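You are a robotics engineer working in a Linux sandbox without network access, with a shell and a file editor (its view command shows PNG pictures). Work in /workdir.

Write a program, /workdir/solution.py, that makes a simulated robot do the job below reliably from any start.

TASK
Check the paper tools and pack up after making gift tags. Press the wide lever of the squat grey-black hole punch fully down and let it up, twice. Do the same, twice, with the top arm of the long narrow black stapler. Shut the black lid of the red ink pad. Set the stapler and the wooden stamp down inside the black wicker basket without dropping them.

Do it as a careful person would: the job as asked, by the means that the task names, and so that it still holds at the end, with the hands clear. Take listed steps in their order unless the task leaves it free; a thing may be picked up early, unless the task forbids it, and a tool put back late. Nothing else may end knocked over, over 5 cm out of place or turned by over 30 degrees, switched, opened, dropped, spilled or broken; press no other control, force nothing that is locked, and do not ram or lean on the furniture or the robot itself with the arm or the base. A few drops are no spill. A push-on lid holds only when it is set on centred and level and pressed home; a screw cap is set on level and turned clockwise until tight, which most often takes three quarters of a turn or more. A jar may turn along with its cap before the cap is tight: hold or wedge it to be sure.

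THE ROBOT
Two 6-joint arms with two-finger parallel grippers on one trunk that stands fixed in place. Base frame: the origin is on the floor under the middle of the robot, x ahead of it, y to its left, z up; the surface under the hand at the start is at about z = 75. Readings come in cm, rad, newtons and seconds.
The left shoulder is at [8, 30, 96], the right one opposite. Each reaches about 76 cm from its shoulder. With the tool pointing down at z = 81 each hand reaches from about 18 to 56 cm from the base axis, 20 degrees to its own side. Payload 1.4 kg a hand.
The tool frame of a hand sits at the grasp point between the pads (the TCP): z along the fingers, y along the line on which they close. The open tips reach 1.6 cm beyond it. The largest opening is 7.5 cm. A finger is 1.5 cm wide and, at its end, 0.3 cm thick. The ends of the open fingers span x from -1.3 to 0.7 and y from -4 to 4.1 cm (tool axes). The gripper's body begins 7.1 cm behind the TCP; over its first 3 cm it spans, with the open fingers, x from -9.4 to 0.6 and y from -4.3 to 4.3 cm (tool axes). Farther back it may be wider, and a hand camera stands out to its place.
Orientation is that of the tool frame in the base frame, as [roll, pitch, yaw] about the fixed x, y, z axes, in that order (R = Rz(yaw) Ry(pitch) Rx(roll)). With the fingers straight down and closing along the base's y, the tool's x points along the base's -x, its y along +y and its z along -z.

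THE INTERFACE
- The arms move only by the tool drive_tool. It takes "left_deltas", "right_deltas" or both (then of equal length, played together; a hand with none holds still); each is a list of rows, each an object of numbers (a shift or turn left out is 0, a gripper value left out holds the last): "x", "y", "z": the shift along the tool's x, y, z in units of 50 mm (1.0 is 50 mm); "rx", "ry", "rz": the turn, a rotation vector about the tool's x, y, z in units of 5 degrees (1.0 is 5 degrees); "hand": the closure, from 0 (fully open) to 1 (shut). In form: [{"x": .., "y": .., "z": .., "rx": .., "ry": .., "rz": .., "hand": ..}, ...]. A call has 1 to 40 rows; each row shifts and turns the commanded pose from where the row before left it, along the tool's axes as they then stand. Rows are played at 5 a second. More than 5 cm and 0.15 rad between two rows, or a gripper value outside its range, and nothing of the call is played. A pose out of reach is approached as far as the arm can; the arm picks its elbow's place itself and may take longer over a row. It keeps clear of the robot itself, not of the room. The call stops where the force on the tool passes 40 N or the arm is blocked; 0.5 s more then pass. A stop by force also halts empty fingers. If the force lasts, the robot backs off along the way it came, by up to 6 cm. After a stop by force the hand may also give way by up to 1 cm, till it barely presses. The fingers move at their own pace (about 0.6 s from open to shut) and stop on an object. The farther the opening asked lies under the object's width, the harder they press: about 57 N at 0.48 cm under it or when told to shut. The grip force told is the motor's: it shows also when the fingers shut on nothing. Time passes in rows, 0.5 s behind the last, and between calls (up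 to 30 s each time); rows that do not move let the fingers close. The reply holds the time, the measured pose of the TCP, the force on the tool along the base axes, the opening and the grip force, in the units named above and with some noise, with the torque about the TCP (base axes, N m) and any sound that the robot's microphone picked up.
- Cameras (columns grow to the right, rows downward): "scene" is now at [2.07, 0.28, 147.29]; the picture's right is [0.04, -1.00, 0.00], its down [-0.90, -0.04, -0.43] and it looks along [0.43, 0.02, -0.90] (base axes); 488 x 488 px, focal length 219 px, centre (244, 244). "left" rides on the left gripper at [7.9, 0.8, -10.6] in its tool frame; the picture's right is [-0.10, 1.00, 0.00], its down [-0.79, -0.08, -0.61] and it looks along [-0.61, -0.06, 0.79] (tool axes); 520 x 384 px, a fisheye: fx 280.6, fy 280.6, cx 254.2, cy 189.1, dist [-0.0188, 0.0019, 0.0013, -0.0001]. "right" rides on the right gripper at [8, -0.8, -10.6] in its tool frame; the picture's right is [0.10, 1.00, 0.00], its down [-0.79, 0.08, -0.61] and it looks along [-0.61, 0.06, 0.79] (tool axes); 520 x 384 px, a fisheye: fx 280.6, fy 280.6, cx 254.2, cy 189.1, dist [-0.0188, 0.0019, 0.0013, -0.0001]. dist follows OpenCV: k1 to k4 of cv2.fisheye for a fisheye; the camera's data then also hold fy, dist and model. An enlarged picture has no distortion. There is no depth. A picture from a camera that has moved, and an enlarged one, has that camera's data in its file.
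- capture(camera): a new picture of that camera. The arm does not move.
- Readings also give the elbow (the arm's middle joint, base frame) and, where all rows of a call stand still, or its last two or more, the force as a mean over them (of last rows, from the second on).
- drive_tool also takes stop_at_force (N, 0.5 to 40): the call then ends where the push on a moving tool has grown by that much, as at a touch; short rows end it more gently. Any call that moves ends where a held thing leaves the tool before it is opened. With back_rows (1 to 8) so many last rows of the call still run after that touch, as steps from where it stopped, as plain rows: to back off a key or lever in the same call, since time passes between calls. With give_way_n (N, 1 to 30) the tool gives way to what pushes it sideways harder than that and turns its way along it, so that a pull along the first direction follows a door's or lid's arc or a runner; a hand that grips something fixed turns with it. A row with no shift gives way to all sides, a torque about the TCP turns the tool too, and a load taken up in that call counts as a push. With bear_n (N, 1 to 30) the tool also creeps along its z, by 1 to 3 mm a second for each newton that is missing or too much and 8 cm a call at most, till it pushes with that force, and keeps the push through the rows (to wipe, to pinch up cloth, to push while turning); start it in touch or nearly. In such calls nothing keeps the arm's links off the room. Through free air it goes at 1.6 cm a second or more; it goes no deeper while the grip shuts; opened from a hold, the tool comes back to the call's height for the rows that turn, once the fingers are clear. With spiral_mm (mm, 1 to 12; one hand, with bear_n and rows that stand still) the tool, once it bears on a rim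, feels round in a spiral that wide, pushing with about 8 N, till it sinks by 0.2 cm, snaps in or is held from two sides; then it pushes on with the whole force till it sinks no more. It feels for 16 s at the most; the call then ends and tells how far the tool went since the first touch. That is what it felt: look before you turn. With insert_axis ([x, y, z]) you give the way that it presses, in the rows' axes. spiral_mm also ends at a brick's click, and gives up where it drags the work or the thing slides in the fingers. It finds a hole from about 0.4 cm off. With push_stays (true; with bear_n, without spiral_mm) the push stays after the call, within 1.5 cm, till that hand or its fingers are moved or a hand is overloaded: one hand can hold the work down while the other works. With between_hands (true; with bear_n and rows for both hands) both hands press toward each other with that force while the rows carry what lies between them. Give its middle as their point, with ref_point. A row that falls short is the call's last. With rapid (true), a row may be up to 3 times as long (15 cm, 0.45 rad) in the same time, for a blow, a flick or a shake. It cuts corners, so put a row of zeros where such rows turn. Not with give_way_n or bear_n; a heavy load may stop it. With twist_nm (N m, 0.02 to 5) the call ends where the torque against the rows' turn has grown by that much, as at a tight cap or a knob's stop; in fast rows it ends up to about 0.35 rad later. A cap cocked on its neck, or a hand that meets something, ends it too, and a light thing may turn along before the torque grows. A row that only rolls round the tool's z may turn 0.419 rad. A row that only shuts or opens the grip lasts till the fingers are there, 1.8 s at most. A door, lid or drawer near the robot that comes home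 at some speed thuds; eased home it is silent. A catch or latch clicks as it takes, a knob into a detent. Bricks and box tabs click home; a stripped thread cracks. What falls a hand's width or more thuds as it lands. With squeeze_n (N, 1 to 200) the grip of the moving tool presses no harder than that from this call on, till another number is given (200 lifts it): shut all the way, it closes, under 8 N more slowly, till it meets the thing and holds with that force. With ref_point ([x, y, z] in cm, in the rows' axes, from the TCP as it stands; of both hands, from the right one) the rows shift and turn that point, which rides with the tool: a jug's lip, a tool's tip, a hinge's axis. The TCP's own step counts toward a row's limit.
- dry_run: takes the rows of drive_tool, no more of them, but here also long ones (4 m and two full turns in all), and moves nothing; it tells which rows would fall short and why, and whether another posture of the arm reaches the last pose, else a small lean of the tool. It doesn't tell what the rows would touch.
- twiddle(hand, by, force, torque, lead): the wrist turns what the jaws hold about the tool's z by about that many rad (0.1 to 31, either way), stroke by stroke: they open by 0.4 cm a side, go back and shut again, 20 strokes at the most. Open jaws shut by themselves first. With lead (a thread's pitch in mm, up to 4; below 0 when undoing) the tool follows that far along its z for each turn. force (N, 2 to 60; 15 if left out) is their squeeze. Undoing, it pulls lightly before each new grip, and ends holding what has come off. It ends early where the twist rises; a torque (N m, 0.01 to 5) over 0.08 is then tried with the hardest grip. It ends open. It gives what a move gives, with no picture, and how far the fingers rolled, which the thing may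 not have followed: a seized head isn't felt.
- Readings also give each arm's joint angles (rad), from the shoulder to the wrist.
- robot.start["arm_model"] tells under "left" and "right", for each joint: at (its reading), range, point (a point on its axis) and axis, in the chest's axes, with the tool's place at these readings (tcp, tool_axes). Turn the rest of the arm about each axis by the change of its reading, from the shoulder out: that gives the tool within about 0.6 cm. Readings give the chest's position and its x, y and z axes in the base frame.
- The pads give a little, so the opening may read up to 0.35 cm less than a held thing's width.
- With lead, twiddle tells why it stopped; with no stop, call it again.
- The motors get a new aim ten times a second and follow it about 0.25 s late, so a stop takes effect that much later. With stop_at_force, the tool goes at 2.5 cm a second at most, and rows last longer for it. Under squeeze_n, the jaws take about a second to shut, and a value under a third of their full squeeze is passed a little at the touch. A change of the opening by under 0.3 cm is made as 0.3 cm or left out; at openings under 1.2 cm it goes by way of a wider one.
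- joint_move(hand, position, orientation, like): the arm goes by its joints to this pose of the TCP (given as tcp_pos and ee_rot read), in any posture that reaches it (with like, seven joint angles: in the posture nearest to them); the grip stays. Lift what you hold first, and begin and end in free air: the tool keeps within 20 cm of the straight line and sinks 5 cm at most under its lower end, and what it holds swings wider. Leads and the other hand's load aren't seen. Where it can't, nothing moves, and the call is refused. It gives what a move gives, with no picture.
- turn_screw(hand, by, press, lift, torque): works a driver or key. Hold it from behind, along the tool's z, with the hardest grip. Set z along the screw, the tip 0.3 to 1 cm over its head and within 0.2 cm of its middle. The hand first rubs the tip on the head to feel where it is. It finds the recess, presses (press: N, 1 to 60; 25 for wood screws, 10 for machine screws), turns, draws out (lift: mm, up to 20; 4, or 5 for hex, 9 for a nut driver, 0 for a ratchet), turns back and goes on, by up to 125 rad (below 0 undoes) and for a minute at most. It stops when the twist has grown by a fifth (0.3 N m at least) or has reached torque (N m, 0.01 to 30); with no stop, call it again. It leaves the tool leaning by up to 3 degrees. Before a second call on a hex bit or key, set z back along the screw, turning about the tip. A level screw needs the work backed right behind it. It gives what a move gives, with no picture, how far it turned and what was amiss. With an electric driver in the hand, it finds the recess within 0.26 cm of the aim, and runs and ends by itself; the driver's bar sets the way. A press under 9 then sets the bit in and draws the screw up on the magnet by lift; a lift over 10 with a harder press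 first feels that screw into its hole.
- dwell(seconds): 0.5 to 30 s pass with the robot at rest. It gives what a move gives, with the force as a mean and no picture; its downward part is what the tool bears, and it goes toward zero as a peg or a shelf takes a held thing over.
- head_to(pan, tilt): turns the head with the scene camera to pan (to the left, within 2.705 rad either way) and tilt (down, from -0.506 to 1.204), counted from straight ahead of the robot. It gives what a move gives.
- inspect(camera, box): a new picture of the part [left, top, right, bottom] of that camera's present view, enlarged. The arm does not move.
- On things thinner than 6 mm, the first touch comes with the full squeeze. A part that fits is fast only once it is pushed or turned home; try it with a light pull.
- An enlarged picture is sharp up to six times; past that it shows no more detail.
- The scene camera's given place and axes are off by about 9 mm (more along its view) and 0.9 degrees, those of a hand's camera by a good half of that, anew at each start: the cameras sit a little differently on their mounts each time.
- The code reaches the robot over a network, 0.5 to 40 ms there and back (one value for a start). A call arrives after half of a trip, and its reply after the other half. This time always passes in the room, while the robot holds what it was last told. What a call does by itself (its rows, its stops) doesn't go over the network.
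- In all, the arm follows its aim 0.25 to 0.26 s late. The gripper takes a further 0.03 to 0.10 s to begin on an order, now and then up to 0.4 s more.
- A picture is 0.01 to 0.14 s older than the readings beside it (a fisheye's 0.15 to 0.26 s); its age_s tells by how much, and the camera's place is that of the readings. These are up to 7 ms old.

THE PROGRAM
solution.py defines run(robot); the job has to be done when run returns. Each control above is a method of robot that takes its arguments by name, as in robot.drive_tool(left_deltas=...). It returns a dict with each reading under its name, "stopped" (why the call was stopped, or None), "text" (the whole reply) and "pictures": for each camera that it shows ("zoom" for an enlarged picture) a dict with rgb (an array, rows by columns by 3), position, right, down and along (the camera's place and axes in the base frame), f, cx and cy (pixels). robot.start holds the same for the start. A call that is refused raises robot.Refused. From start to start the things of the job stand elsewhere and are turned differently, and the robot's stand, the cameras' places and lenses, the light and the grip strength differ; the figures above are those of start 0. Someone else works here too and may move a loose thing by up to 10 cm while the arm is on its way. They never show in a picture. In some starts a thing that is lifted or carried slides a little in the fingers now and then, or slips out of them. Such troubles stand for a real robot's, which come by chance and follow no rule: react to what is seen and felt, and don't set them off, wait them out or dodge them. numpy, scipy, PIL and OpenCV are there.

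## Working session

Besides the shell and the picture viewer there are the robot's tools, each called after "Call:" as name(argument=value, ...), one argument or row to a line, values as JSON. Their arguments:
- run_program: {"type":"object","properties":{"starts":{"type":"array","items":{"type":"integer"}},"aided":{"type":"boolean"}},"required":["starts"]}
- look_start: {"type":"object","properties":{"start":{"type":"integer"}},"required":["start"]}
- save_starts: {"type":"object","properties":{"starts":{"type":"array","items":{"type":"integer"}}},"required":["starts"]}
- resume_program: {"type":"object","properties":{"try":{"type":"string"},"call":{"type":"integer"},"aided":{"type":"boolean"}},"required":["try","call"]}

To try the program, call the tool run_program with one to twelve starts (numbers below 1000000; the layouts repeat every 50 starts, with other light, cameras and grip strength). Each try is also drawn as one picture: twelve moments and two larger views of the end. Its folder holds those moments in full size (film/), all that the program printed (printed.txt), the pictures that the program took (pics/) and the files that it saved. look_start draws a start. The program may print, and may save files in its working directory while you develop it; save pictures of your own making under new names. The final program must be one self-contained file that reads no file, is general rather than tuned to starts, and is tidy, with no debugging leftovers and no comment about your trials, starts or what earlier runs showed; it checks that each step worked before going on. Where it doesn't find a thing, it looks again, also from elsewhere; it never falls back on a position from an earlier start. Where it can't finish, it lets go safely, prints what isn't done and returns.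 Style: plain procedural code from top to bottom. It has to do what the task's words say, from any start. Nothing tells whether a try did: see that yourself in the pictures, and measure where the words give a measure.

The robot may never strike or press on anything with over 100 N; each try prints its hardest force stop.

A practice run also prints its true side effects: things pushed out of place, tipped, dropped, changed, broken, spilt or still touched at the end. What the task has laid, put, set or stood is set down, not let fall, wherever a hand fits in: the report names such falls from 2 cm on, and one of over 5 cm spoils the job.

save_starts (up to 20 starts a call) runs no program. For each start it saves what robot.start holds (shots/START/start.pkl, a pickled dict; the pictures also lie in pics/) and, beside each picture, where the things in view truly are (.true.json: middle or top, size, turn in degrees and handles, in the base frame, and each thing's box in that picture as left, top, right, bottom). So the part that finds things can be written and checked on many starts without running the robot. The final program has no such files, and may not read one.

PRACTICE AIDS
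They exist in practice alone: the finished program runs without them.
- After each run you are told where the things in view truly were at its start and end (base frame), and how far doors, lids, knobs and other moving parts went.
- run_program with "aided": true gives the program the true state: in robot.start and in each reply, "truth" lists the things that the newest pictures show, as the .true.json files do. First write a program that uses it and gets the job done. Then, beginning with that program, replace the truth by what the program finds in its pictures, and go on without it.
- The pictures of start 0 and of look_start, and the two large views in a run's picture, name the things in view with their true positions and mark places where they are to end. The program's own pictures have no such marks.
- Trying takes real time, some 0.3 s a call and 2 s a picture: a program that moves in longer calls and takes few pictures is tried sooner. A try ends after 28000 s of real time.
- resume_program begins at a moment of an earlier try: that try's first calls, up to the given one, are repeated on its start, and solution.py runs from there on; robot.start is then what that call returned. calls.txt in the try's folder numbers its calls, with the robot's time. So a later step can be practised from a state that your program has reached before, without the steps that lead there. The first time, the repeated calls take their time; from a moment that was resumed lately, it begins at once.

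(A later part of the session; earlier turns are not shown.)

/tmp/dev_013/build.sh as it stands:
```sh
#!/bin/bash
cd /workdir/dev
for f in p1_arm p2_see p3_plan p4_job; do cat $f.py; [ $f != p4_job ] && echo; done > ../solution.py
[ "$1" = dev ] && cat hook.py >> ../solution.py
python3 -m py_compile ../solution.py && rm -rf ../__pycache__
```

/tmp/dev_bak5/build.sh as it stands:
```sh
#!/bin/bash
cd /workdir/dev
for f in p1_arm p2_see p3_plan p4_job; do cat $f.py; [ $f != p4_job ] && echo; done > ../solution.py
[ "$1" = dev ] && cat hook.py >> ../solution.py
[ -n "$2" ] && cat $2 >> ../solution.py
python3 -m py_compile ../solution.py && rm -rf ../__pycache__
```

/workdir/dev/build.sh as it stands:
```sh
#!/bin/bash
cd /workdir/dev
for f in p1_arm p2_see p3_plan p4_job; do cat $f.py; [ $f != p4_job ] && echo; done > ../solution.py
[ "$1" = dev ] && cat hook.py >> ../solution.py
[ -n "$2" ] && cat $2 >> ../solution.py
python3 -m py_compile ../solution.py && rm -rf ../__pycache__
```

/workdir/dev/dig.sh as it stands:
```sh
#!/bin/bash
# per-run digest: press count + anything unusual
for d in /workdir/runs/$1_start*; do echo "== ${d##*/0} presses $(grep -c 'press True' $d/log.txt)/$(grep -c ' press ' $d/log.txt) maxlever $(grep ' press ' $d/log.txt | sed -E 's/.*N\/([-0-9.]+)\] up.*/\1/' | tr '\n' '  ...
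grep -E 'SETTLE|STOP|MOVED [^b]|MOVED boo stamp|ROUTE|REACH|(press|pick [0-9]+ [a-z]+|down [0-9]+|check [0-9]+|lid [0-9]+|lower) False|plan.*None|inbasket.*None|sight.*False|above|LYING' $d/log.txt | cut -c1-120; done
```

Call:
run_program(
  starts=[439,440,441,442,443,444,445,446,447,448,450],
  aided=true,
)

```text
start 439: the program ran to its end; ended at 445 s after 203 calls; force stops 0; side effects: none; picture: runs/049_start439/film.png
truly, at the start (base frame, cm): hole punch lever middle [48.0, -15.0, 80.8], turned to -0.0 degrees (shut 0.0, open 16.0); stapler arm middle [49.0, -4.2, 79.1], turned to -0.0 degrees (shut 0.0, open 9.0); ink pad lid middle [66.9, -19.0, 79.4], turned to 100.0 degrees (shut 0.0, open 180.0); stapler middle [49.1, -4.2, 76.6], turned 173.0 degrees; boo basket middle [50.4, 27.7, 84.6], turned -80.0 degrees; boo stamp middle [66.9, -6.8, 78.6], turned 104.0 degrees; hole punch middle [47.0, -15.0, 76.9], turned 90.0 degrees; ink pad middle [62.0, -19.0, 75.7], turned -90.0 degrees; pouch of peanut butter cups middle [75.5, -37.5, 84.7], turned -112.0 degrees; wooden gift tag middle [50.0, 65.0, 75.2], turned -90.0 degrees; tumbler lid middle [73.5, -56.5, 92.0], turned -80.0 degrees; halloween tumbler middle [73.5, -56.5, 83.6], turned -80.0 degrees
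truly, at the end (base frame, cm): hole punch lever middle [48.0, -15.0, 80.8], turned to -0.0 degrees (shut 0.0, open 16.0); stapler arm middle [49.2, 29.9, 79.7], turned to -0.0 degrees (shut 0.0, open 9.0); ink pad lid middle [61.9, -19.0, 76.7], turned to -0.0 degrees (shut 0.0, open 180.0); stapler middle [49.2, 30.1, 77.2], turned -97.0 degrees; boo basket middle [50.4, 27.7, 84.6], turned -80.0 degrees; boo stamp middle [55.3, 18.7, 79.2], turned -14.0 degrees; wooden gift tag middle [50.0, 65.0, 75.2], turned -90.0 degrees; hole punch middle [47.0, -15.0, 76.9], turned 90.0 degrees
truly, parts that move: hole punch lever turns from 0 (shut) to 16 (open) degrees: -0 at the start, -0 to 16 on the way, -0 at the end; stapler arm turns from 0 (shut) to 9 (open) degrees: -0 at the start, -0 to 9 on the way, -0 at the end; ink pad lid turns from 0 (shut) to 180 (open) degrees: 100 at the start, -0 to 100 on the way, -0 at the end; bath bomb box flap turns from 0 (shut) to 150 (open) degrees: 0 at the start, 0 to 0 on the way, 0 at the end
All done.

start 440: the program ran to its end; ended at 341 s after 183 calls; force stops 0; side effects: none; picture: runs/049_start440/film.png
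truly, at the start (base frame, cm): hole punch lever middle [38.0, -15.0, 80.8], turned to -0.0 degrees (shut 0.0, open 16.0); stapler arm middle [42.4, -0.7, 79.1], turned to -0.0 degrees (shut 0.0, open 9.0); ink pad lid middle [56.9, -19.0, 79.4], turned to 100.0 degrees (shut 0.0, open 180.0); stapler middle [42.3, -0.6, 76.6], turned -29.0 degrees; boo basket middle [50.0, 25.0, 84.6], turned 0.0 degrees; boo stamp middle [56.3, 5.4, 78.6], turned 15.0 degrees; hole punch middle [37.0, -15.0, 76.9], turned 90.0 degrees; ink pad middle [52.0, -19.0, 75.7], turned -90.0 degrees; pouch of peanut butter cups middle [65.5, -37.5, 84.7], turned -112.0 degrees; tumbler lid middle [63.5, -56.5, 92.0], turned -80.0 degrees; halloween tumbler middle [63.5, -56.5, 83.6], turned -80.0 degrees; wooden gift tag middle [40.0, 65.0, 75.2], turned -90.0 degrees; straw middle [55.8, -65.0, 75.4], turned -87.0 degrees; wooden gift tag middle [60.0, 65.0, 75.2], turned -90.0 degrees; pouch of crispy chocolates middle [80.0, -46.5, 84.5], turned -102.0 degrees
truly, at the end (base frame, cm): hole punch lever middle [38.0, -15.0, 80.8], turned to -0.0 degrees (shut 0.0, open 16.0); stapler arm middle [53.3, 23.9, 79.7], turned to -0.0 degrees (shut 0.0, open 9.0); ink pad lid middle [51.9, -19.0, 76.7], turned to -0.0 degrees (shut 0.0, open 180.0); stapler middle [53.2, 23.9, 77.2], turned 15.0 degrees; boo basket middle [50.2, 25.0, 84.6], turned 0.0 degrees; boo stamp middle [42.3, 28.2, 79.2], turned 74.0 degrees; wooden gift tag middle [40.0, 65.0, 75.2], turned -90.0 degrees; tumbler lid middle [63.5, -56.5, 92.0], turned -80.0 degrees; halloween tumbler middle [63.5, -56.5, 83.6], turned -80.0 degrees; straw middle [55.8, -65.0, 75.4], turned -87.0 degrees; pouch of peanut butter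 cups middle [65.5, -37.5, 84.7], turned -112.0 degrees; hole punch middle [37.0, -15.0, 76.9], turned 90.0 degrees; wooden gift tag middle [60.0, 65.0, 75.2], turned -90.0 degrees
truly, parts that move: hole punch lever turns from 0 (shut) to 16 (open) degrees: -0 at the start, -0 to 16 on the way, -0 at the end; stapler arm turns from 0 (shut) to 9 (open) degrees: -0 at the start, -0 to 9 on the way, -0 at the end; ink pad lid turns from 0 (shut) to 180 (open) degrees: 100 at the start, -0 to 100 on the way, -0 at the end; bath bomb box flap turns from 0 (shut) to 150 (open) degrees: 0 at the start, 0 to 0 on the way, 0 at the end
All done.

start 441: the program ran to its end; ended at 323 s after 171 calls; force stops 0; side effects: none; picture: runs/049_start441/film.png
truly, at the start (base frame, cm): hole punch lever middle [43.0, -10.0, 80.8], turned to -0.0 degrees (shut 0.0, open 16.0); stapler arm middle [45.0, 7.8, 79.1], turned to -0.0 degrees (shut 0.0, open 9.0); ink pad lid middle [61.9, -14.0, 79.4], turned to 100.0 degrees (shut 0.0, open 180.0); stapler middle [44.9, 7.8, 76.6], turned -2.0 degrees; boo basket middle [55.0, 30.0, 84.6], turned 0.0 degrees; boo stamp middle [62.1, -1.4, 78.6], turned -116.0 degrees; hole punch middle [42.0, -10.0, 76.9], turned 90.0 degrees; ink pad middle [57.0, -14.0, 75.7], turned -90.0 degrees; pouch of peanut butter cups middle [70.5, -32.5, 84.7], turned -112.0 degrees; tumbler lid middle [68.5, -51.5, 92.0], turned -80.0 degrees; halloween tumbler middle [68.5, -51.5, 83.6], turned -80.0 degrees; straw middle [60.8, -60.0, 75.4], turned -87.0 degrees; wooden gift tag middle [45.0, 70.0, 75.2], turned -90.0 degrees
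truly, at the end (base frame, cm): hole punch lever middle [43.0, -10.0, 80.8], turned to -0.0 degrees (shut 0.0, open 16.0); stapler arm middle [59.3, 30.1, 79.7], turned to -0.0 degrees (shut 0.0, open 9.0); ink pad lid middle [56.7, -14.1, 76.7], turned to -0.0 degrees (shut 0.0, open 180.0); stapler middle [59.2, 30.1, 77.2], turned -2.0 degrees; boo basket middle [55.3, 30.0, 84.6], turned 0.0 degrees; boo stamp middle [65.2, 36.4, 79.2], turned -21.0 degrees; wooden gift tag middle [45.0, 70.0, 75.2], turned -90.0 degrees; tumbler lid middle [68.5, -51.5, 92.0], turned -80.0 degrees; straw middle [60.8, -60.0, 75.4], turned -87.0 degrees; halloween tumbler middle [68.5, -51.5, 83.6], turned -80.0 degrees
truly, parts that move: hole punch lever turns from 0 (shut) to 16 (open) degrees: -0 at the start, -0 to 16 on the way, -0 at the end; stapler arm turns from 0 (shut) to 9 (open) degrees: -0 at the start, -0 to 9 on the way, -0 at the end; ink pad lid turns from 0 (shut) to 180 (open) degrees: 100 at the start, -0 to 100 on the way, -0 at the end; bath bomb box flap turns from 0 (shut) to 150 (open) degrees: 0 at the start, 0 to 0 on the way, 0 at the end
All done.

start 442: the program ran to its end; ended at 320 s after 169 calls; force stops 0; side effects: none; picture: runs/049_start442/film.png
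truly, at the start (base frame, cm): hole punch lever middle [43.0, -10.0, 80.8], turned to -0.0 degrees (shut 0.0, open 16.0); stapler arm middle [43.7, 3.5, 79.1], turned to -0.0 degrees (shut 0.0, open 9.0); ink pad lid middle [61.9, -14.0, 79.4], turned to 100.0 degrees (shut 0.0, open 180.0); stapler middle [43.8, 3.6, 76.6], turned -139.0 degrees; boo basket middle [48.7, 39.7, 84.6], turned -179.0 degrees; boo stamp middle [60.2, 9.2, 78.6], turned 170.0 degrees; hole punch middle [42.0, -10.0, 76.9], turned 90.0 degrees; ink pad middle [57.0, -14.0, 75.7], turned -90.0 degrees; pouch of peanut butter cups middle [70.5, -32.5, 84.7], turned -112.0 degrees; wooden gift tag middle [45.0, 70.0, 75.2], turned -90.0 degrees; tumbler lid middle [68.5, -51.5, 92.0], turned -80.0 degrees; halloween tumbler middle [68.5, -51.5, 83.6], turned -80.0 degrees; straw middle [60.8, -60.0, 75.4], turned -87.0 degrees; wooden gift tag middle [65.0, 70.0, 75.2], turned -90.0 degrees
truly, at the end (base frame, cm): hole punch lever middle [43.0, -10.0, 80.8], turned to -0.0 degrees (shut 0.0, open 16.0); stapler arm middle [52.9, 36.2, 79.7], turned to -0.0 degrees (shut 0.0, open 9.0); ink pad lid middle [56.8, -14.0, 76.7], turned to -0.0 degrees (shut 0.0, open 180.0); stapler middle [53.0, 36.2, 77.2], turned 177.0 degrees; boo basket middle [49.0, 39.7, 84.6], turned -179.0 degrees; boo stamp middle [59.8, 42.0, 79.2], turned 154.0 degrees; wooden gift tag middle [45.0, 70.0, 75.2], turned -90.0 degrees; tumbler lid middle [68.5, -51.5, 92.0], turned -80.0 degrees; straw middle [60.8, -60.0, 75.4], turned -87.0 degrees; halloween tumbler middle [68.5, -51.5, 83.6], turned -80.0 degrees
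truly, parts that move: hole punch lever turns from 0 (shut) to 16 (open) degrees: -0 at the start, -0 to 16 on the way, -0 at the end; stapler arm turns from 0 (shut) to 9 (open) degrees: -0 at the start, -0 to 9 on the way, -0 at the end; ink pad lid turns from 0 (shut) to 180 (open) degrees: 100 at the start, -0 to 100 on the way, -0 at the end; bath bomb box flap turns from 0 (shut) to 150 (open) degrees: 0 at the start, 0 to 0 on the way, 0 at the end
All done.

start 443: the program ran to its end; ended at 498 s after 232 calls; force stops 0; side effects: none; picture: runs/049_start443/film.png
truly, at the start (base frame, cm): hole punch lever middle [48.0, -15.0, 80.8], turned to -0.0 degrees (shut 0.0, open 16.0); stapler arm middle [55.5, 4.1, 79.1], turned to -0.0 degrees (shut 0.0, open 9.0); ink pad lid middle [66.9, -19.0, 79.4], turned to 100.0 degrees (shut 0.0, open 180.0); stapler middle [55.6, 4.2, 76.6], turned -150.0 degrees; boo basket middle [57.7, 29.8, 84.6], turned -89.0 degrees; boo stamp middle [66.1, -8.2, 78.6], turned 81.0 degrees; hole punch middle [47.0, -15.0, 76.9], turned 90.0 degrees; ink pad middle [62.0, -19.0, 75.7], turned -90.0 degrees; pouch of peanut butter cups middle [75.5, -37.5, 84.7], turned -112.0 degrees; wooden gift tag middle [50.0, 65.0, 75.2], turned -90.0 degrees; tumbler lid middle [73.5, -56.5, 92.0], turned -80.0 degrees; halloween tumbler middle [73.5, -56.5, 83.6], turned -80.0 degrees
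truly, at the end (base frame, cm): hole punch lever middle [48.0, -15.0, 80.8], turned to -0.0 degrees (shut 0.0, open 16.0); stapler arm middle [56.9, 32.4, 79.7], turned to -0.0 degrees (shut 0.0, open 9.0); ink pad lid middle [61.8, -19.0, 76.7], turned to -0.0 degrees (shut 0.0, open 180.0); stapler middle [56.9, 32.6, 77.2], turned -92.0 degrees; boo basket middle [57.7, 29.8, 84.6], turned -89.0 degrees; boo stamp middle [59.0, 20.6, 79.2], turned 23.0 degrees; wooden gift tag middle [50.0, 65.0, 75.2], turned -90.0 degrees; hole punch middle [47.0, -15.0, 76.9], turned 90.0 degrees
truly, parts that move: hole punch lever turns from 0 (shut) to 16 (open) degrees: -0 at the start, -0 to 16 on the way, -0 at the end; stapler arm turns from 0 (shut) to 9 (open) degrees: -0 at the start, -0 to 9 on the way, -0 at the end; ink pad lid turns from 0 (shut) to 180 (open) degrees: 100 at the start, -0 to 100 on the way, -0 at the end; bath bomb box flap turns from 0 (shut) to 150 (open) degrees: 0 at the start, 0 to 0 on the way, 0 at the end
All done.

start 444: the program ran to its end; ended at 329 s after 173 calls; force stops 0; side effects: none; picture: runs/049_start444/film.png
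truly, at the start (base frame, cm): hole punch lever middle [43.0, -15.0, 80.8], turned to -0.0 degrees (shut 0.0, open 16.0); stapler arm middle [44.7, 5.0, 79.1], turned to -0.0 degrees (shut 0.0, open 9.0); ink pad lid middle [61.9, -19.0, 79.4], turned to 100.0 degrees (shut 0.0, open 180.0); stapler middle [44.6, 5.0, 76.6], turned -17.0 degrees; boo basket middle [52.9, 38.6, 84.6], turned -144.0 degrees; boo stamp middle [57.7, -0.8, 78.6], turned -14.0 degrees; hole punch middle [42.0, -15.0, 76.9], turned 90.0 degrees; ink pad middle [57.0, -19.0, 75.7], turned -90.0 degrees; pouch of peanut butter cups middle [70.5, -37.5, 84.7], turned -112.0 degrees; wooden gift tag middle [45.0, 65.0, 75.2], turned -90.0 degrees; tumbler lid middle [68.5, -56.5, 92.0], turned -80.0 degrees; halloween tumbler middle [68.5, -56.5, 83.6], turned -80.0 degrees; wooden gift tag middle [65.0, 65.0, 75.2], turned -90.0 degrees; black bath bomb box middle [79.8, 0.2, 80.4], turned -79.0 degrees; straw middle [60.8, -65.0, 75.4], turned -87.0 degrees
truly, at the end (base frame, cm): hole punch lever middle [43.0, -15.0, 80.8], turned to -0.0 degrees (shut 0.0, open 16.0); stapler arm middle [57.1, 37.5, 79.7], turned to -0.0 degrees (shut 0.0, open 9.0); ink pad lid middle [56.8, -19.0, 76.7], turned to -0.0 degrees (shut 0.0, open 180.0); stapler middle [57.0, 37.4, 77.2], turned 27.0 degrees; boo basket middle [52.9, 38.6, 84.6], turned -144.0 degrees; boo stamp middle [57.2, 44.3, 79.2], turned 58.0 degrees; wooden gift tag middle [45.0, 65.0, 75.2], turned -90.0 degrees; tumbler lid middle [68.5, -56.5, 92.0], turned -80.0 degrees; hole punch middle [42.0, -15.0, 76.9], turned 90.0 degrees; halloween tumbler middle [68.5, -56.5, 83.6], turned -80.0 degrees; straw middle [60.8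, -65.0, 75.4], turned -87.0 degrees
truly, parts that move: hole punch lever turns from 0 (shut) to 16 (open) degrees: -0 at the start, -0 to 16 on the way, -0 at the end; stapler arm turns from 0 (shut) to 9 (open) degrees: -0 at the start, -0 to 9 on the way, -0 at the end; ink pad lid turns from 0 (shut) to 180 (open) degrees: 100 at the start, -0 to 100 on the way, -0 at the end; bath bomb box flap turns from 0 (shut) to 150 (open) degrees: 0 at the start, 0 to 0 on the way, 0 at the end
All done.

start 445: the program ran to its end; ended at 433 s after 207 calls; force stops 0; side effects: none; picture: runs/049_start445/film.png
truly, at the start (base frame, cm): hole punch lever middle [43.0, -20.0, 80.8], turned to -0.0 degrees (shut 0.0, open 16.0); stapler arm middle [41.2, -3.6, 79.1], turned to -0.0 degrees (shut 0.0, open 9.0); ink pad lid middle [61.9, -24.0, 79.4], turned to 100.0 degrees (shut 0.0, open 180.0); stapler middle [41.3, -3.5, 76.6], turned -154.0 degrees; boo basket middle [55.0, 20.0, 84.6], turned 0.0 degrees; boo stamp middle [61.4, -2.0, 78.6], turned 176.0 degrees; hole punch middle [42.0, -20.0, 76.9], turned 90.0 degrees; ink pad middle [57.0, -24.0, 75.7], turned -90.0 degrees; wooden gift tag middle [45.0, 60.0, 75.2], turned -90.0 degrees; pouch of peanut butter cups middle [70.5, -42.5, 84.7], turned -112.0 degrees; wooden gift tag middle [65.0, 60.0, 75.2], turned -90.0 degrees; tumbler lid middle [68.5, -61.5, 92.0], turned -80.0 degrees; halloween tumbler middle [68.5, -61.5, 83.6], turned -80.0 degrees
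truly, at the end (base frame, cm): hole punch lever middle [43.0, -20.0, 80.8], turned to -0.0 degrees (shut 0.0, open 16.0); stapler arm middle [59.0, 19.5, 79.7], turned to -0.0 degrees (shut 0.0, open 9.0); ink pad lid middle [56.9, -24.0, 76.7], turned to -0.0 degrees (shut 0.0, open 180.0); stapler middle [59.2, 19.5, 77.2], turned -169.0 degrees; boo basket middle [55.4, 19.9, 84.6], turned 0.0 degrees; boo stamp middle [45.0, 24.2, 79.2], turned 98.0 degrees; wooden gift tag middle [45.0, 60.0, 75.2], turned -90.0 degrees; hole punch middle [42.0, -20.0, 76.9], turned 90.0 degrees; tumbler lid middle [68.5, -61.5, 92.0], turned -80.0 degrees; halloween tumbler middle [68.5, -61.5, 83.6], turned -80.0 degrees; ink pad middle [56.9, -24.0, 75.7], turned -90.0 degrees
truly, parts that move: hole punch lever turns from 0 (shut) to 16 (open) degrees: -0 at the start, -0 to 16 on the way, -0 at the end; stapler arm turns from 0 (shut) to 9 (open) degrees: -0 at the start, -0 to 9 on the way, -0 at the end; ink pad lid turns from 0 (shut) to 180 (open) degrees: 100 at the start, -0 to 100 on the way, -0 at the end; bath bomb box flap turns from 0 (shut) to 150 (open) degrees: 0 at the start, 0 to 0 on the way, 0 at the end
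All done.

start 446: the program ran to its end; ended at 333 s after 171 calls; force stops 0; side effects: none; picture: runs/049_start446/film.png
truly, at the start (base frame, cm): hole punch lever middle [38.0, -15.0, 80.8], turned to -0.0 degrees (shut 0.0, open 16.0); stapler arm middle [38.0, 2.2, 79.1], turned to -0.0 degrees (shut 0.0, open 9.0); ink pad lid middle [56.9, -19.0, 79.4], turned to 100.0 degrees (shut 0.0, open 180.0); stapler middle [38.1, 2.2, 76.6], turned 166.0 degrees; boo basket middle [48.4, 27.9, 84.6], turned 95.0 degrees; boo stamp middle [57.1, -6.1, 78.6], turned 47.0 degrees; hole punch middle [37.0, -15.0, 76.9], turned 90.0 degrees; ink pad middle [52.0, -19.0, 75.7], turned -90.0 degrees; pouch of peanut butter cups middle [65.5, -37.5, 84.7], turned -112.0 degrees; tumbler lid middle [63.5, -56.5, 92.0], turned -80.0 degrees; halloween tumbler middle [63.5, -56.5, 83.6], turned -80.0 degrees; wooden gift tag middle [40.0, 65.0, 75.2], turned -90.0 degrees; straw middle [55.8, -65.0, 75.4], turned -87.0 degrees; wooden gift tag middle [60.0, 65.0, 75.2], turned -90.0 degrees; pouch of crispy chocolates middle [80.0, -46.5, 84.5], turned -102.0 degrees
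truly, at the end (base frame, cm): hole punch lever middle [38.0, -15.0, 80.8], turned to -0.0 degrees (shut 0.0, open 16.0); stapler arm middle [48.4, 23.9, 79.7], turned to -0.0 degrees (shut 0.0, open 9.0); ink pad lid middle [51.9, -19.0, 76.7], turned to -0.0 degrees (shut 0.0, open 180.0); stapler middle [48.4, 23.7, 77.2], turned 91.0 degrees; boo basket middle [48.4, 27.9, 84.6], turned 95.0 degrees; boo stamp middle [52.7, 35.9, 79.2], turned 123.0 degrees; wooden gift tag middle [40.0, 65.0, 75.2], turned -90.0 degrees; tumbler lid middle [63.5, -56.5, 92.0], turned -80.0 degrees; halloween tumbler middle [63.5, -56.5, 83.6], turned -80.0 degrees; straw middle [55.8, -65.0, 75.4], turned -87.0 degrees; pouch of peanut butter cups middle [65.5, -37.5, 84.7], turned -112.0 degrees; hole punch middle [37.0, -15.0, 76.9], turned 90.0 degrees; wooden gift tag middle [60.0, 65.0, 75.2], turned -90.0 degrees
truly, parts that move: hole punch lever turns from 0 (shut) to 16 (open) degrees: -0 at the start, -0 to 16 on the way, -0 at the end; stapler arm turns from 0 (shut) to 9 (open) degrees: -0 at the start, -0 to 9 on the way, -0 at the end; ink pad lid turns from 0 (shut) to 180 (open) degrees: 100 at the start, -0 to 100 on the way, -0 at the end; bath bomb box flap turns from 0 (shut) to 150 (open) degrees: 0 at the start, 0 to 0 on the way, 0 at the end
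All done.

start 447: the program ran to its end; ended at 354 s after 190 calls; force stops 0; side effects: none; picture: runs/049_start447/film.png
truly, at the start (base frame, cm): hole punch lever middle [43.0, -15.0, 80.8], turned to -0.0 degrees (shut 0.0, open 16.0); stapler arm middle [43.5, 2.4, 79.1], turned to -0.0 degrees (shut 0.0, open 9.0); ink pad lid middle [61.9, -19.0, 79.4], turned to 100.0 degrees (shut 0.0, open 180.0); stapler middle [43.4, 2.4, 76.6], turned 3.0 degrees; boo basket middle [49.8, 28.9, 84.6], turned 95.0 degrees; boo stamp middle [62.8, -3.9, 78.6], turned -26.0 degrees; hole punch middle [42.0, -15.0, 76.9], turned 90.0 degrees; ink pad middle [57.0, -19.0, 75.7], turned -90.0 degrees; pouch of peanut butter cups middle [70.5, -37.5, 84.7], turned -112.0 degrees; wooden gift tag middle [45.0, 65.0, 75.2], turned -90.0 degrees; tumbler lid middle [68.5, -56.5, 92.0], turned -80.0 degrees; halloween tumbler middle [68.5, -56.5, 83.6], turned -80.0 degrees; straw middle [60.8, -65.0, 75.4], turned -87.0 degrees
truly, at the end (base frame, cm): hole punch lever middle [43.0, -15.0, 80.8], turned to -0.0 degrees (shut 0.0, open 16.0); stapler arm middle [48.1, 23.0, 79.7], turned to -0.0 degrees (shut 0.0, open 9.0); ink pad lid middle [56.8, -19.1, 76.7], turned to -0.0 degrees (shut 0.0, open 180.0); stapler middle [48.1, 23.1, 77.2], turned -87.0 degrees; boo basket middle [50.0, 28.8, 84.6], turned 95.0 degrees; boo stamp middle [52.8, 38.0, 79.2], turned 78.0 degrees; wooden gift tag middle [45.0, 65.0, 75.2], turned -90.0 degrees; tumbler lid middle [68.5, -56.5, 92.0], turned -80.0 degrees; hole punch middle [42.0, -15.0, 76.9], turned 90.0 degrees; halloween tumbler middle [68.5, -56.5, 83.6], turned -80.0 degrees; straw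 middle [60.8, -65.0, 75.4], turned -87.0 degrees
truly, parts that move: hole punch lever turns from 0 (shut) to 16 (open) degrees: -0 at the start, -0 to 16 on the way, -0 at the end; stapler arm turns from 0 (shut) to 9 (open) degrees: -0 at the start, -0 to 9 on the way, -0 at the end; ink pad lid turns from 0 (shut) to 180 (open) degrees: 100 at the start, -0 to 100 on the way, -0 at the end; bath bomb box flap turns from 0 (shut) to 150 (open) degrees: 0 at the start, 0 to 0 on the way, 0 at the end
All done.

start 448: the program ran to its end; ended at 436 s after 215 calls; force stops 0; side effects: none; picture: runs/049_start448/film.png
truly, at the start (base frame, cm): hole punch lever middle [43.0, -20.0, 80.8], turned to -0.0 degrees (shut 0.0, open 16.0); stapler arm middle [40.3, -2.5, 79.1], turned to -0.0 degrees (shut 0.0, open 9.0); ink pad lid middle [61.9, -24.0, 79.4], turned to 100.0 degrees (shut 0.0, open 180.0); stapler middle [40.4, -2.6, 76.6], turned 140.0 degrees; boo basket middle [55.2, 33.2, 84.6], turned 35.0 degrees; boo stamp middle [60.4, 1.3, 78.6], turned 42.0 degrees; hole punch middle [42.0, -20.0, 76.9], turned 90.0 degrees; ink pad middle [57.0, -24.0, 75.7], turned -90.0 degrees; wooden gift tag middle [45.0, 60.0, 75.2], turned -90.0 degrees; pouch of peanut butter cups middle [70.5, -42.5, 84.7], turned -112.0 degrees; wooden gift tag middle [65.0, 60.0, 75.2], turned -90.0 degrees; tumbler lid middle [68.5, -61.5, 92.0], turned -80.0 degrees; halloween tumbler middle [68.5, -61.5, 83.6], turned -80.0 degrees
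truly, at the end (base frame, cm): hole punch lever middle [43.0, -20.0, 80.8], turned to -0.0 degrees (shut 0.0, open 16.0); stapler arm middle [57.8, 35.4, 79.7], turned to -0.0 degrees (shut 0.0, open 9.0); ink pad lid middle [56.8, -24.1, 76.7], turned to -0.0 degrees (shut 0.0, open 180.0); stapler middle [57.9, 35.5, 77.2], turned -145.0 degrees; boo basket middle [55.2, 33.2, 84.6], turned 35.0 degrees; boo stamp middle [48.7, 26.2, 79.2], turned -44.0 degrees; wooden gift tag middle [45.0, 60.0, 75.2], turned -90.0 degrees; hole punch middle [42.0, -20.0, 76.9], turned 90.0 degrees; tumbler lid middle [68.5, -61.5, 92.0], turned -80.0 degrees; ink pad middle [56.8, -24.1, 75.7], turned -90.0 degrees
truly, parts that move: hole punch lever turns from 0 (shut) to 16 (open) degrees: -0 at the start, -0 to 16 on the way, -0 at the end; stapler arm turns from 0 (shut) to 9 (open) degrees: -0 at the start, -0 to 9 on the way, -0 at the end; ink pad lid turns from 0 (shut) to 180 (open) degrees: 100 at the start, -0 to 100 on the way, -0 at the end; bath bomb box flap turns from 0 (shut) to 150 (open) degrees: 0 at the start, 0 to 0 on the way, 0 at the end
All done.

start 450: the program ran to its end; ended at 476 s after 223 calls; force stops 0; side effects: none; picture: runs/049_start450/film.png
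truly, at the start (base frame, cm): hole punch lever middle [38.0, -20.0, 80.8], turned to -0.0 degrees (shut 0.0, open 16.0); stapler arm middle [48.2, -5.5, 79.1], turned to -0.0 degrees (shut 0.0, open 9.0); ink pad lid middle [56.9, -24.0, 79.4], turned to 100.0 degrees (shut 0.0, open 180.0); stapler middle [48.2, -5.6, 76.6], turned 90.0 degrees; boo basket middle [50.0, 20.0, 84.6], turned 0.0 degrees; boo stamp middle [56.4, -4.0, 78.6], turned -75.0 degrees; hole punch middle [37.0, -20.0, 76.9], turned 90.0 degrees; ink pad middle [52.0, -24.0, 75.7], turned -90.0 degrees; pouch of peanut butter cups middle [65.5, -42.5, 84.7], turned -112.0 degrees; wooden gift tag middle [40.0, 60.0, 75.2], turned -90.0 degrees; wooden gift tag middle [60.0, 60.0, 75.2], turned -90.0 degrees; tumbler lid middle [63.5, -61.5, 92.0], turned -80.0 degrees; halloween tumbler middle [63.5, -61.5, 83.6], turned -80.0 degrees; black bath bomb box middle [74.8, -4.8, 80.4], turned -79.0 degrees; straw middle [55.8, -70.0, 75.4], turned -87.0 degrees
truly, at the end (base frame, cm): hole punch lever middle [38.0, -20.0, 80.8], turned to -0.0 degrees (shut 0.0, open 16.0); stapler arm middle [54.6, 22.0, 79.7], turned to -0.0 degrees (shut 0.0, open 9.0); ink pad lid middle [51.9, -24.0, 76.7], turned to -0.0 degrees (shut 0.0, open 180.0); stapler middle [54.5, 22.0, 77.2], turned 0.0 degrees; boo basket middle [50.1, 20.0, 84.6], turned 0.0 degrees; boo stamp middle [42.7, 15.6, 79.2], turned -29.0 degrees; wooden gift tag middle [40.0, 60.0, 75.2], turned -90.0 degrees; tumbler lid middle [63.5, -61.5, 92.0], turned -80.0 degrees; hole punch middle [37.0, -20.0, 76.9], turned 90.0 degrees; halloween tumbler middle [63.5, -61.5, 83.6], turned -80.0 degrees; pouch of peanut butter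 cups middle [65.5, -42.5, 84.7], turned -112.0 degrees; wooden gift tag middle [60.0, 60.0, 75.2], turned -90.0 degrees; ink pad middle [51.9, -24.0, 75.7], turned -90.0 degrees; straw middle [55.8, -70.0, 75.4], turned -87.0 degrees
truly, parts that move: hole punch lever turns from 0 (shut) to 16 (open) degrees: -0 at the start, -0 to 16 on the way, -0 at the end; stapler arm turns from 0 (shut) to 9 (open) degrees: -0 at the start, -0 to 9 on the way, -0 at the end; ink pad lid turns from 0 (shut) to 180 (open) degrees: 100 at the start, -0 to 100 on the way, -0 at the end; bath bomb box flap turns from 0 (shut) to 150 (open) degrees: 0 at the start, 0 to 0 on the way, 0 at the end
All done.
```

```bash
cd /workdir; dev/dig.sh 049 | grep -v insp; echo; grep -h ' press ' runs/049_start*/log.txt | sed -E 's/.*\] up/up/' | sort | uniq -c
```

```text
== 49_start439 presses 4/4 maxlever 16.0 16.0 9.0 9.0  minsight 0.79 mingap 1.9 3.7 4.3 
404   MOVED boo stamp [44.9,-3.1,78.6] 90.0 -> [45.2,-3.4,79] 90.0 tilt 0 call 183
== 49_start440 presses 4/4 maxlever 16.0 16.0 9.0 9.0  minsight 0.85 mingap 2.0 3.5 
296   SETTLE 154 6 [-0.3,0.1,-0.9] [-0,0.1,-0.6]
306   SETTLE 163 6 [0.5,-0.4,1.6] [0.5,-0.3,1.2]
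306   MOVED boo stamp [56.3,5.4,78.6] 15.0 -> [55.1,5.9,78.8] 13.0 tilt 0 call 164
== 49_start441 presses 4/4 maxlever 16.0 16.0 9.0 9.0  minsight 0.91 mingap 4.7 4.9 
314   MOVED boo stamp [65.8,36.5,79.2] -15.0 -> [65.2,36.4,79.2] -21.0 tilt 0 call 168
== 49_start442 presses 4/4 maxlever 16.0 16.0 9.0 9.0  minsight 0.85 mingap 2.7 4.6 
== 49_start443 presses 4/4 maxlever 16.0 16.0 9.0 9.0  minsight 0.8 mingap 2.1 3.6 2.9 4.4 
== 49_start444 presses 4/4 maxlever 16.0 16.0 9.0 9.0  minsight 0.85 mingap 4.4 4.0 
== 49_start445 presses 4/4 maxlever 16.0 16.0 9.0 9.0  minsight 0.86 mingap 4.1 3.6 4.8 
== 49_start446 presses 4/4 maxlever 16.0 16.0 9.0 9.0  minsight 0.89 mingap 1.9 4.5 
== 49_start447 presses 4/4 maxlever 16.0 16.0 9.0 9.0  minsight 0.79 mingap 3.9 3.9 
== 49_start448 presses 4/4 maxlever 16.0 16.0 9.0 9.0  minsight 0.83 mingap 4.0 2.4 4.2 
175   SETTLE 104 3 [0.3,0,0.7] [0.4,-0.4,0.4]
== 49_start450 presses 4/4 maxlever 16.0 16.0 9.0 9.0  minsight 0.76 mingap 3.5 4.6 2.7 4.7 

     44 up -0.0 -0.0
```

```bash
cd /workdir; dev/build.sh; cmp solution.py runs/048_start439/solution.py && echo identical
```

```text
identical
```

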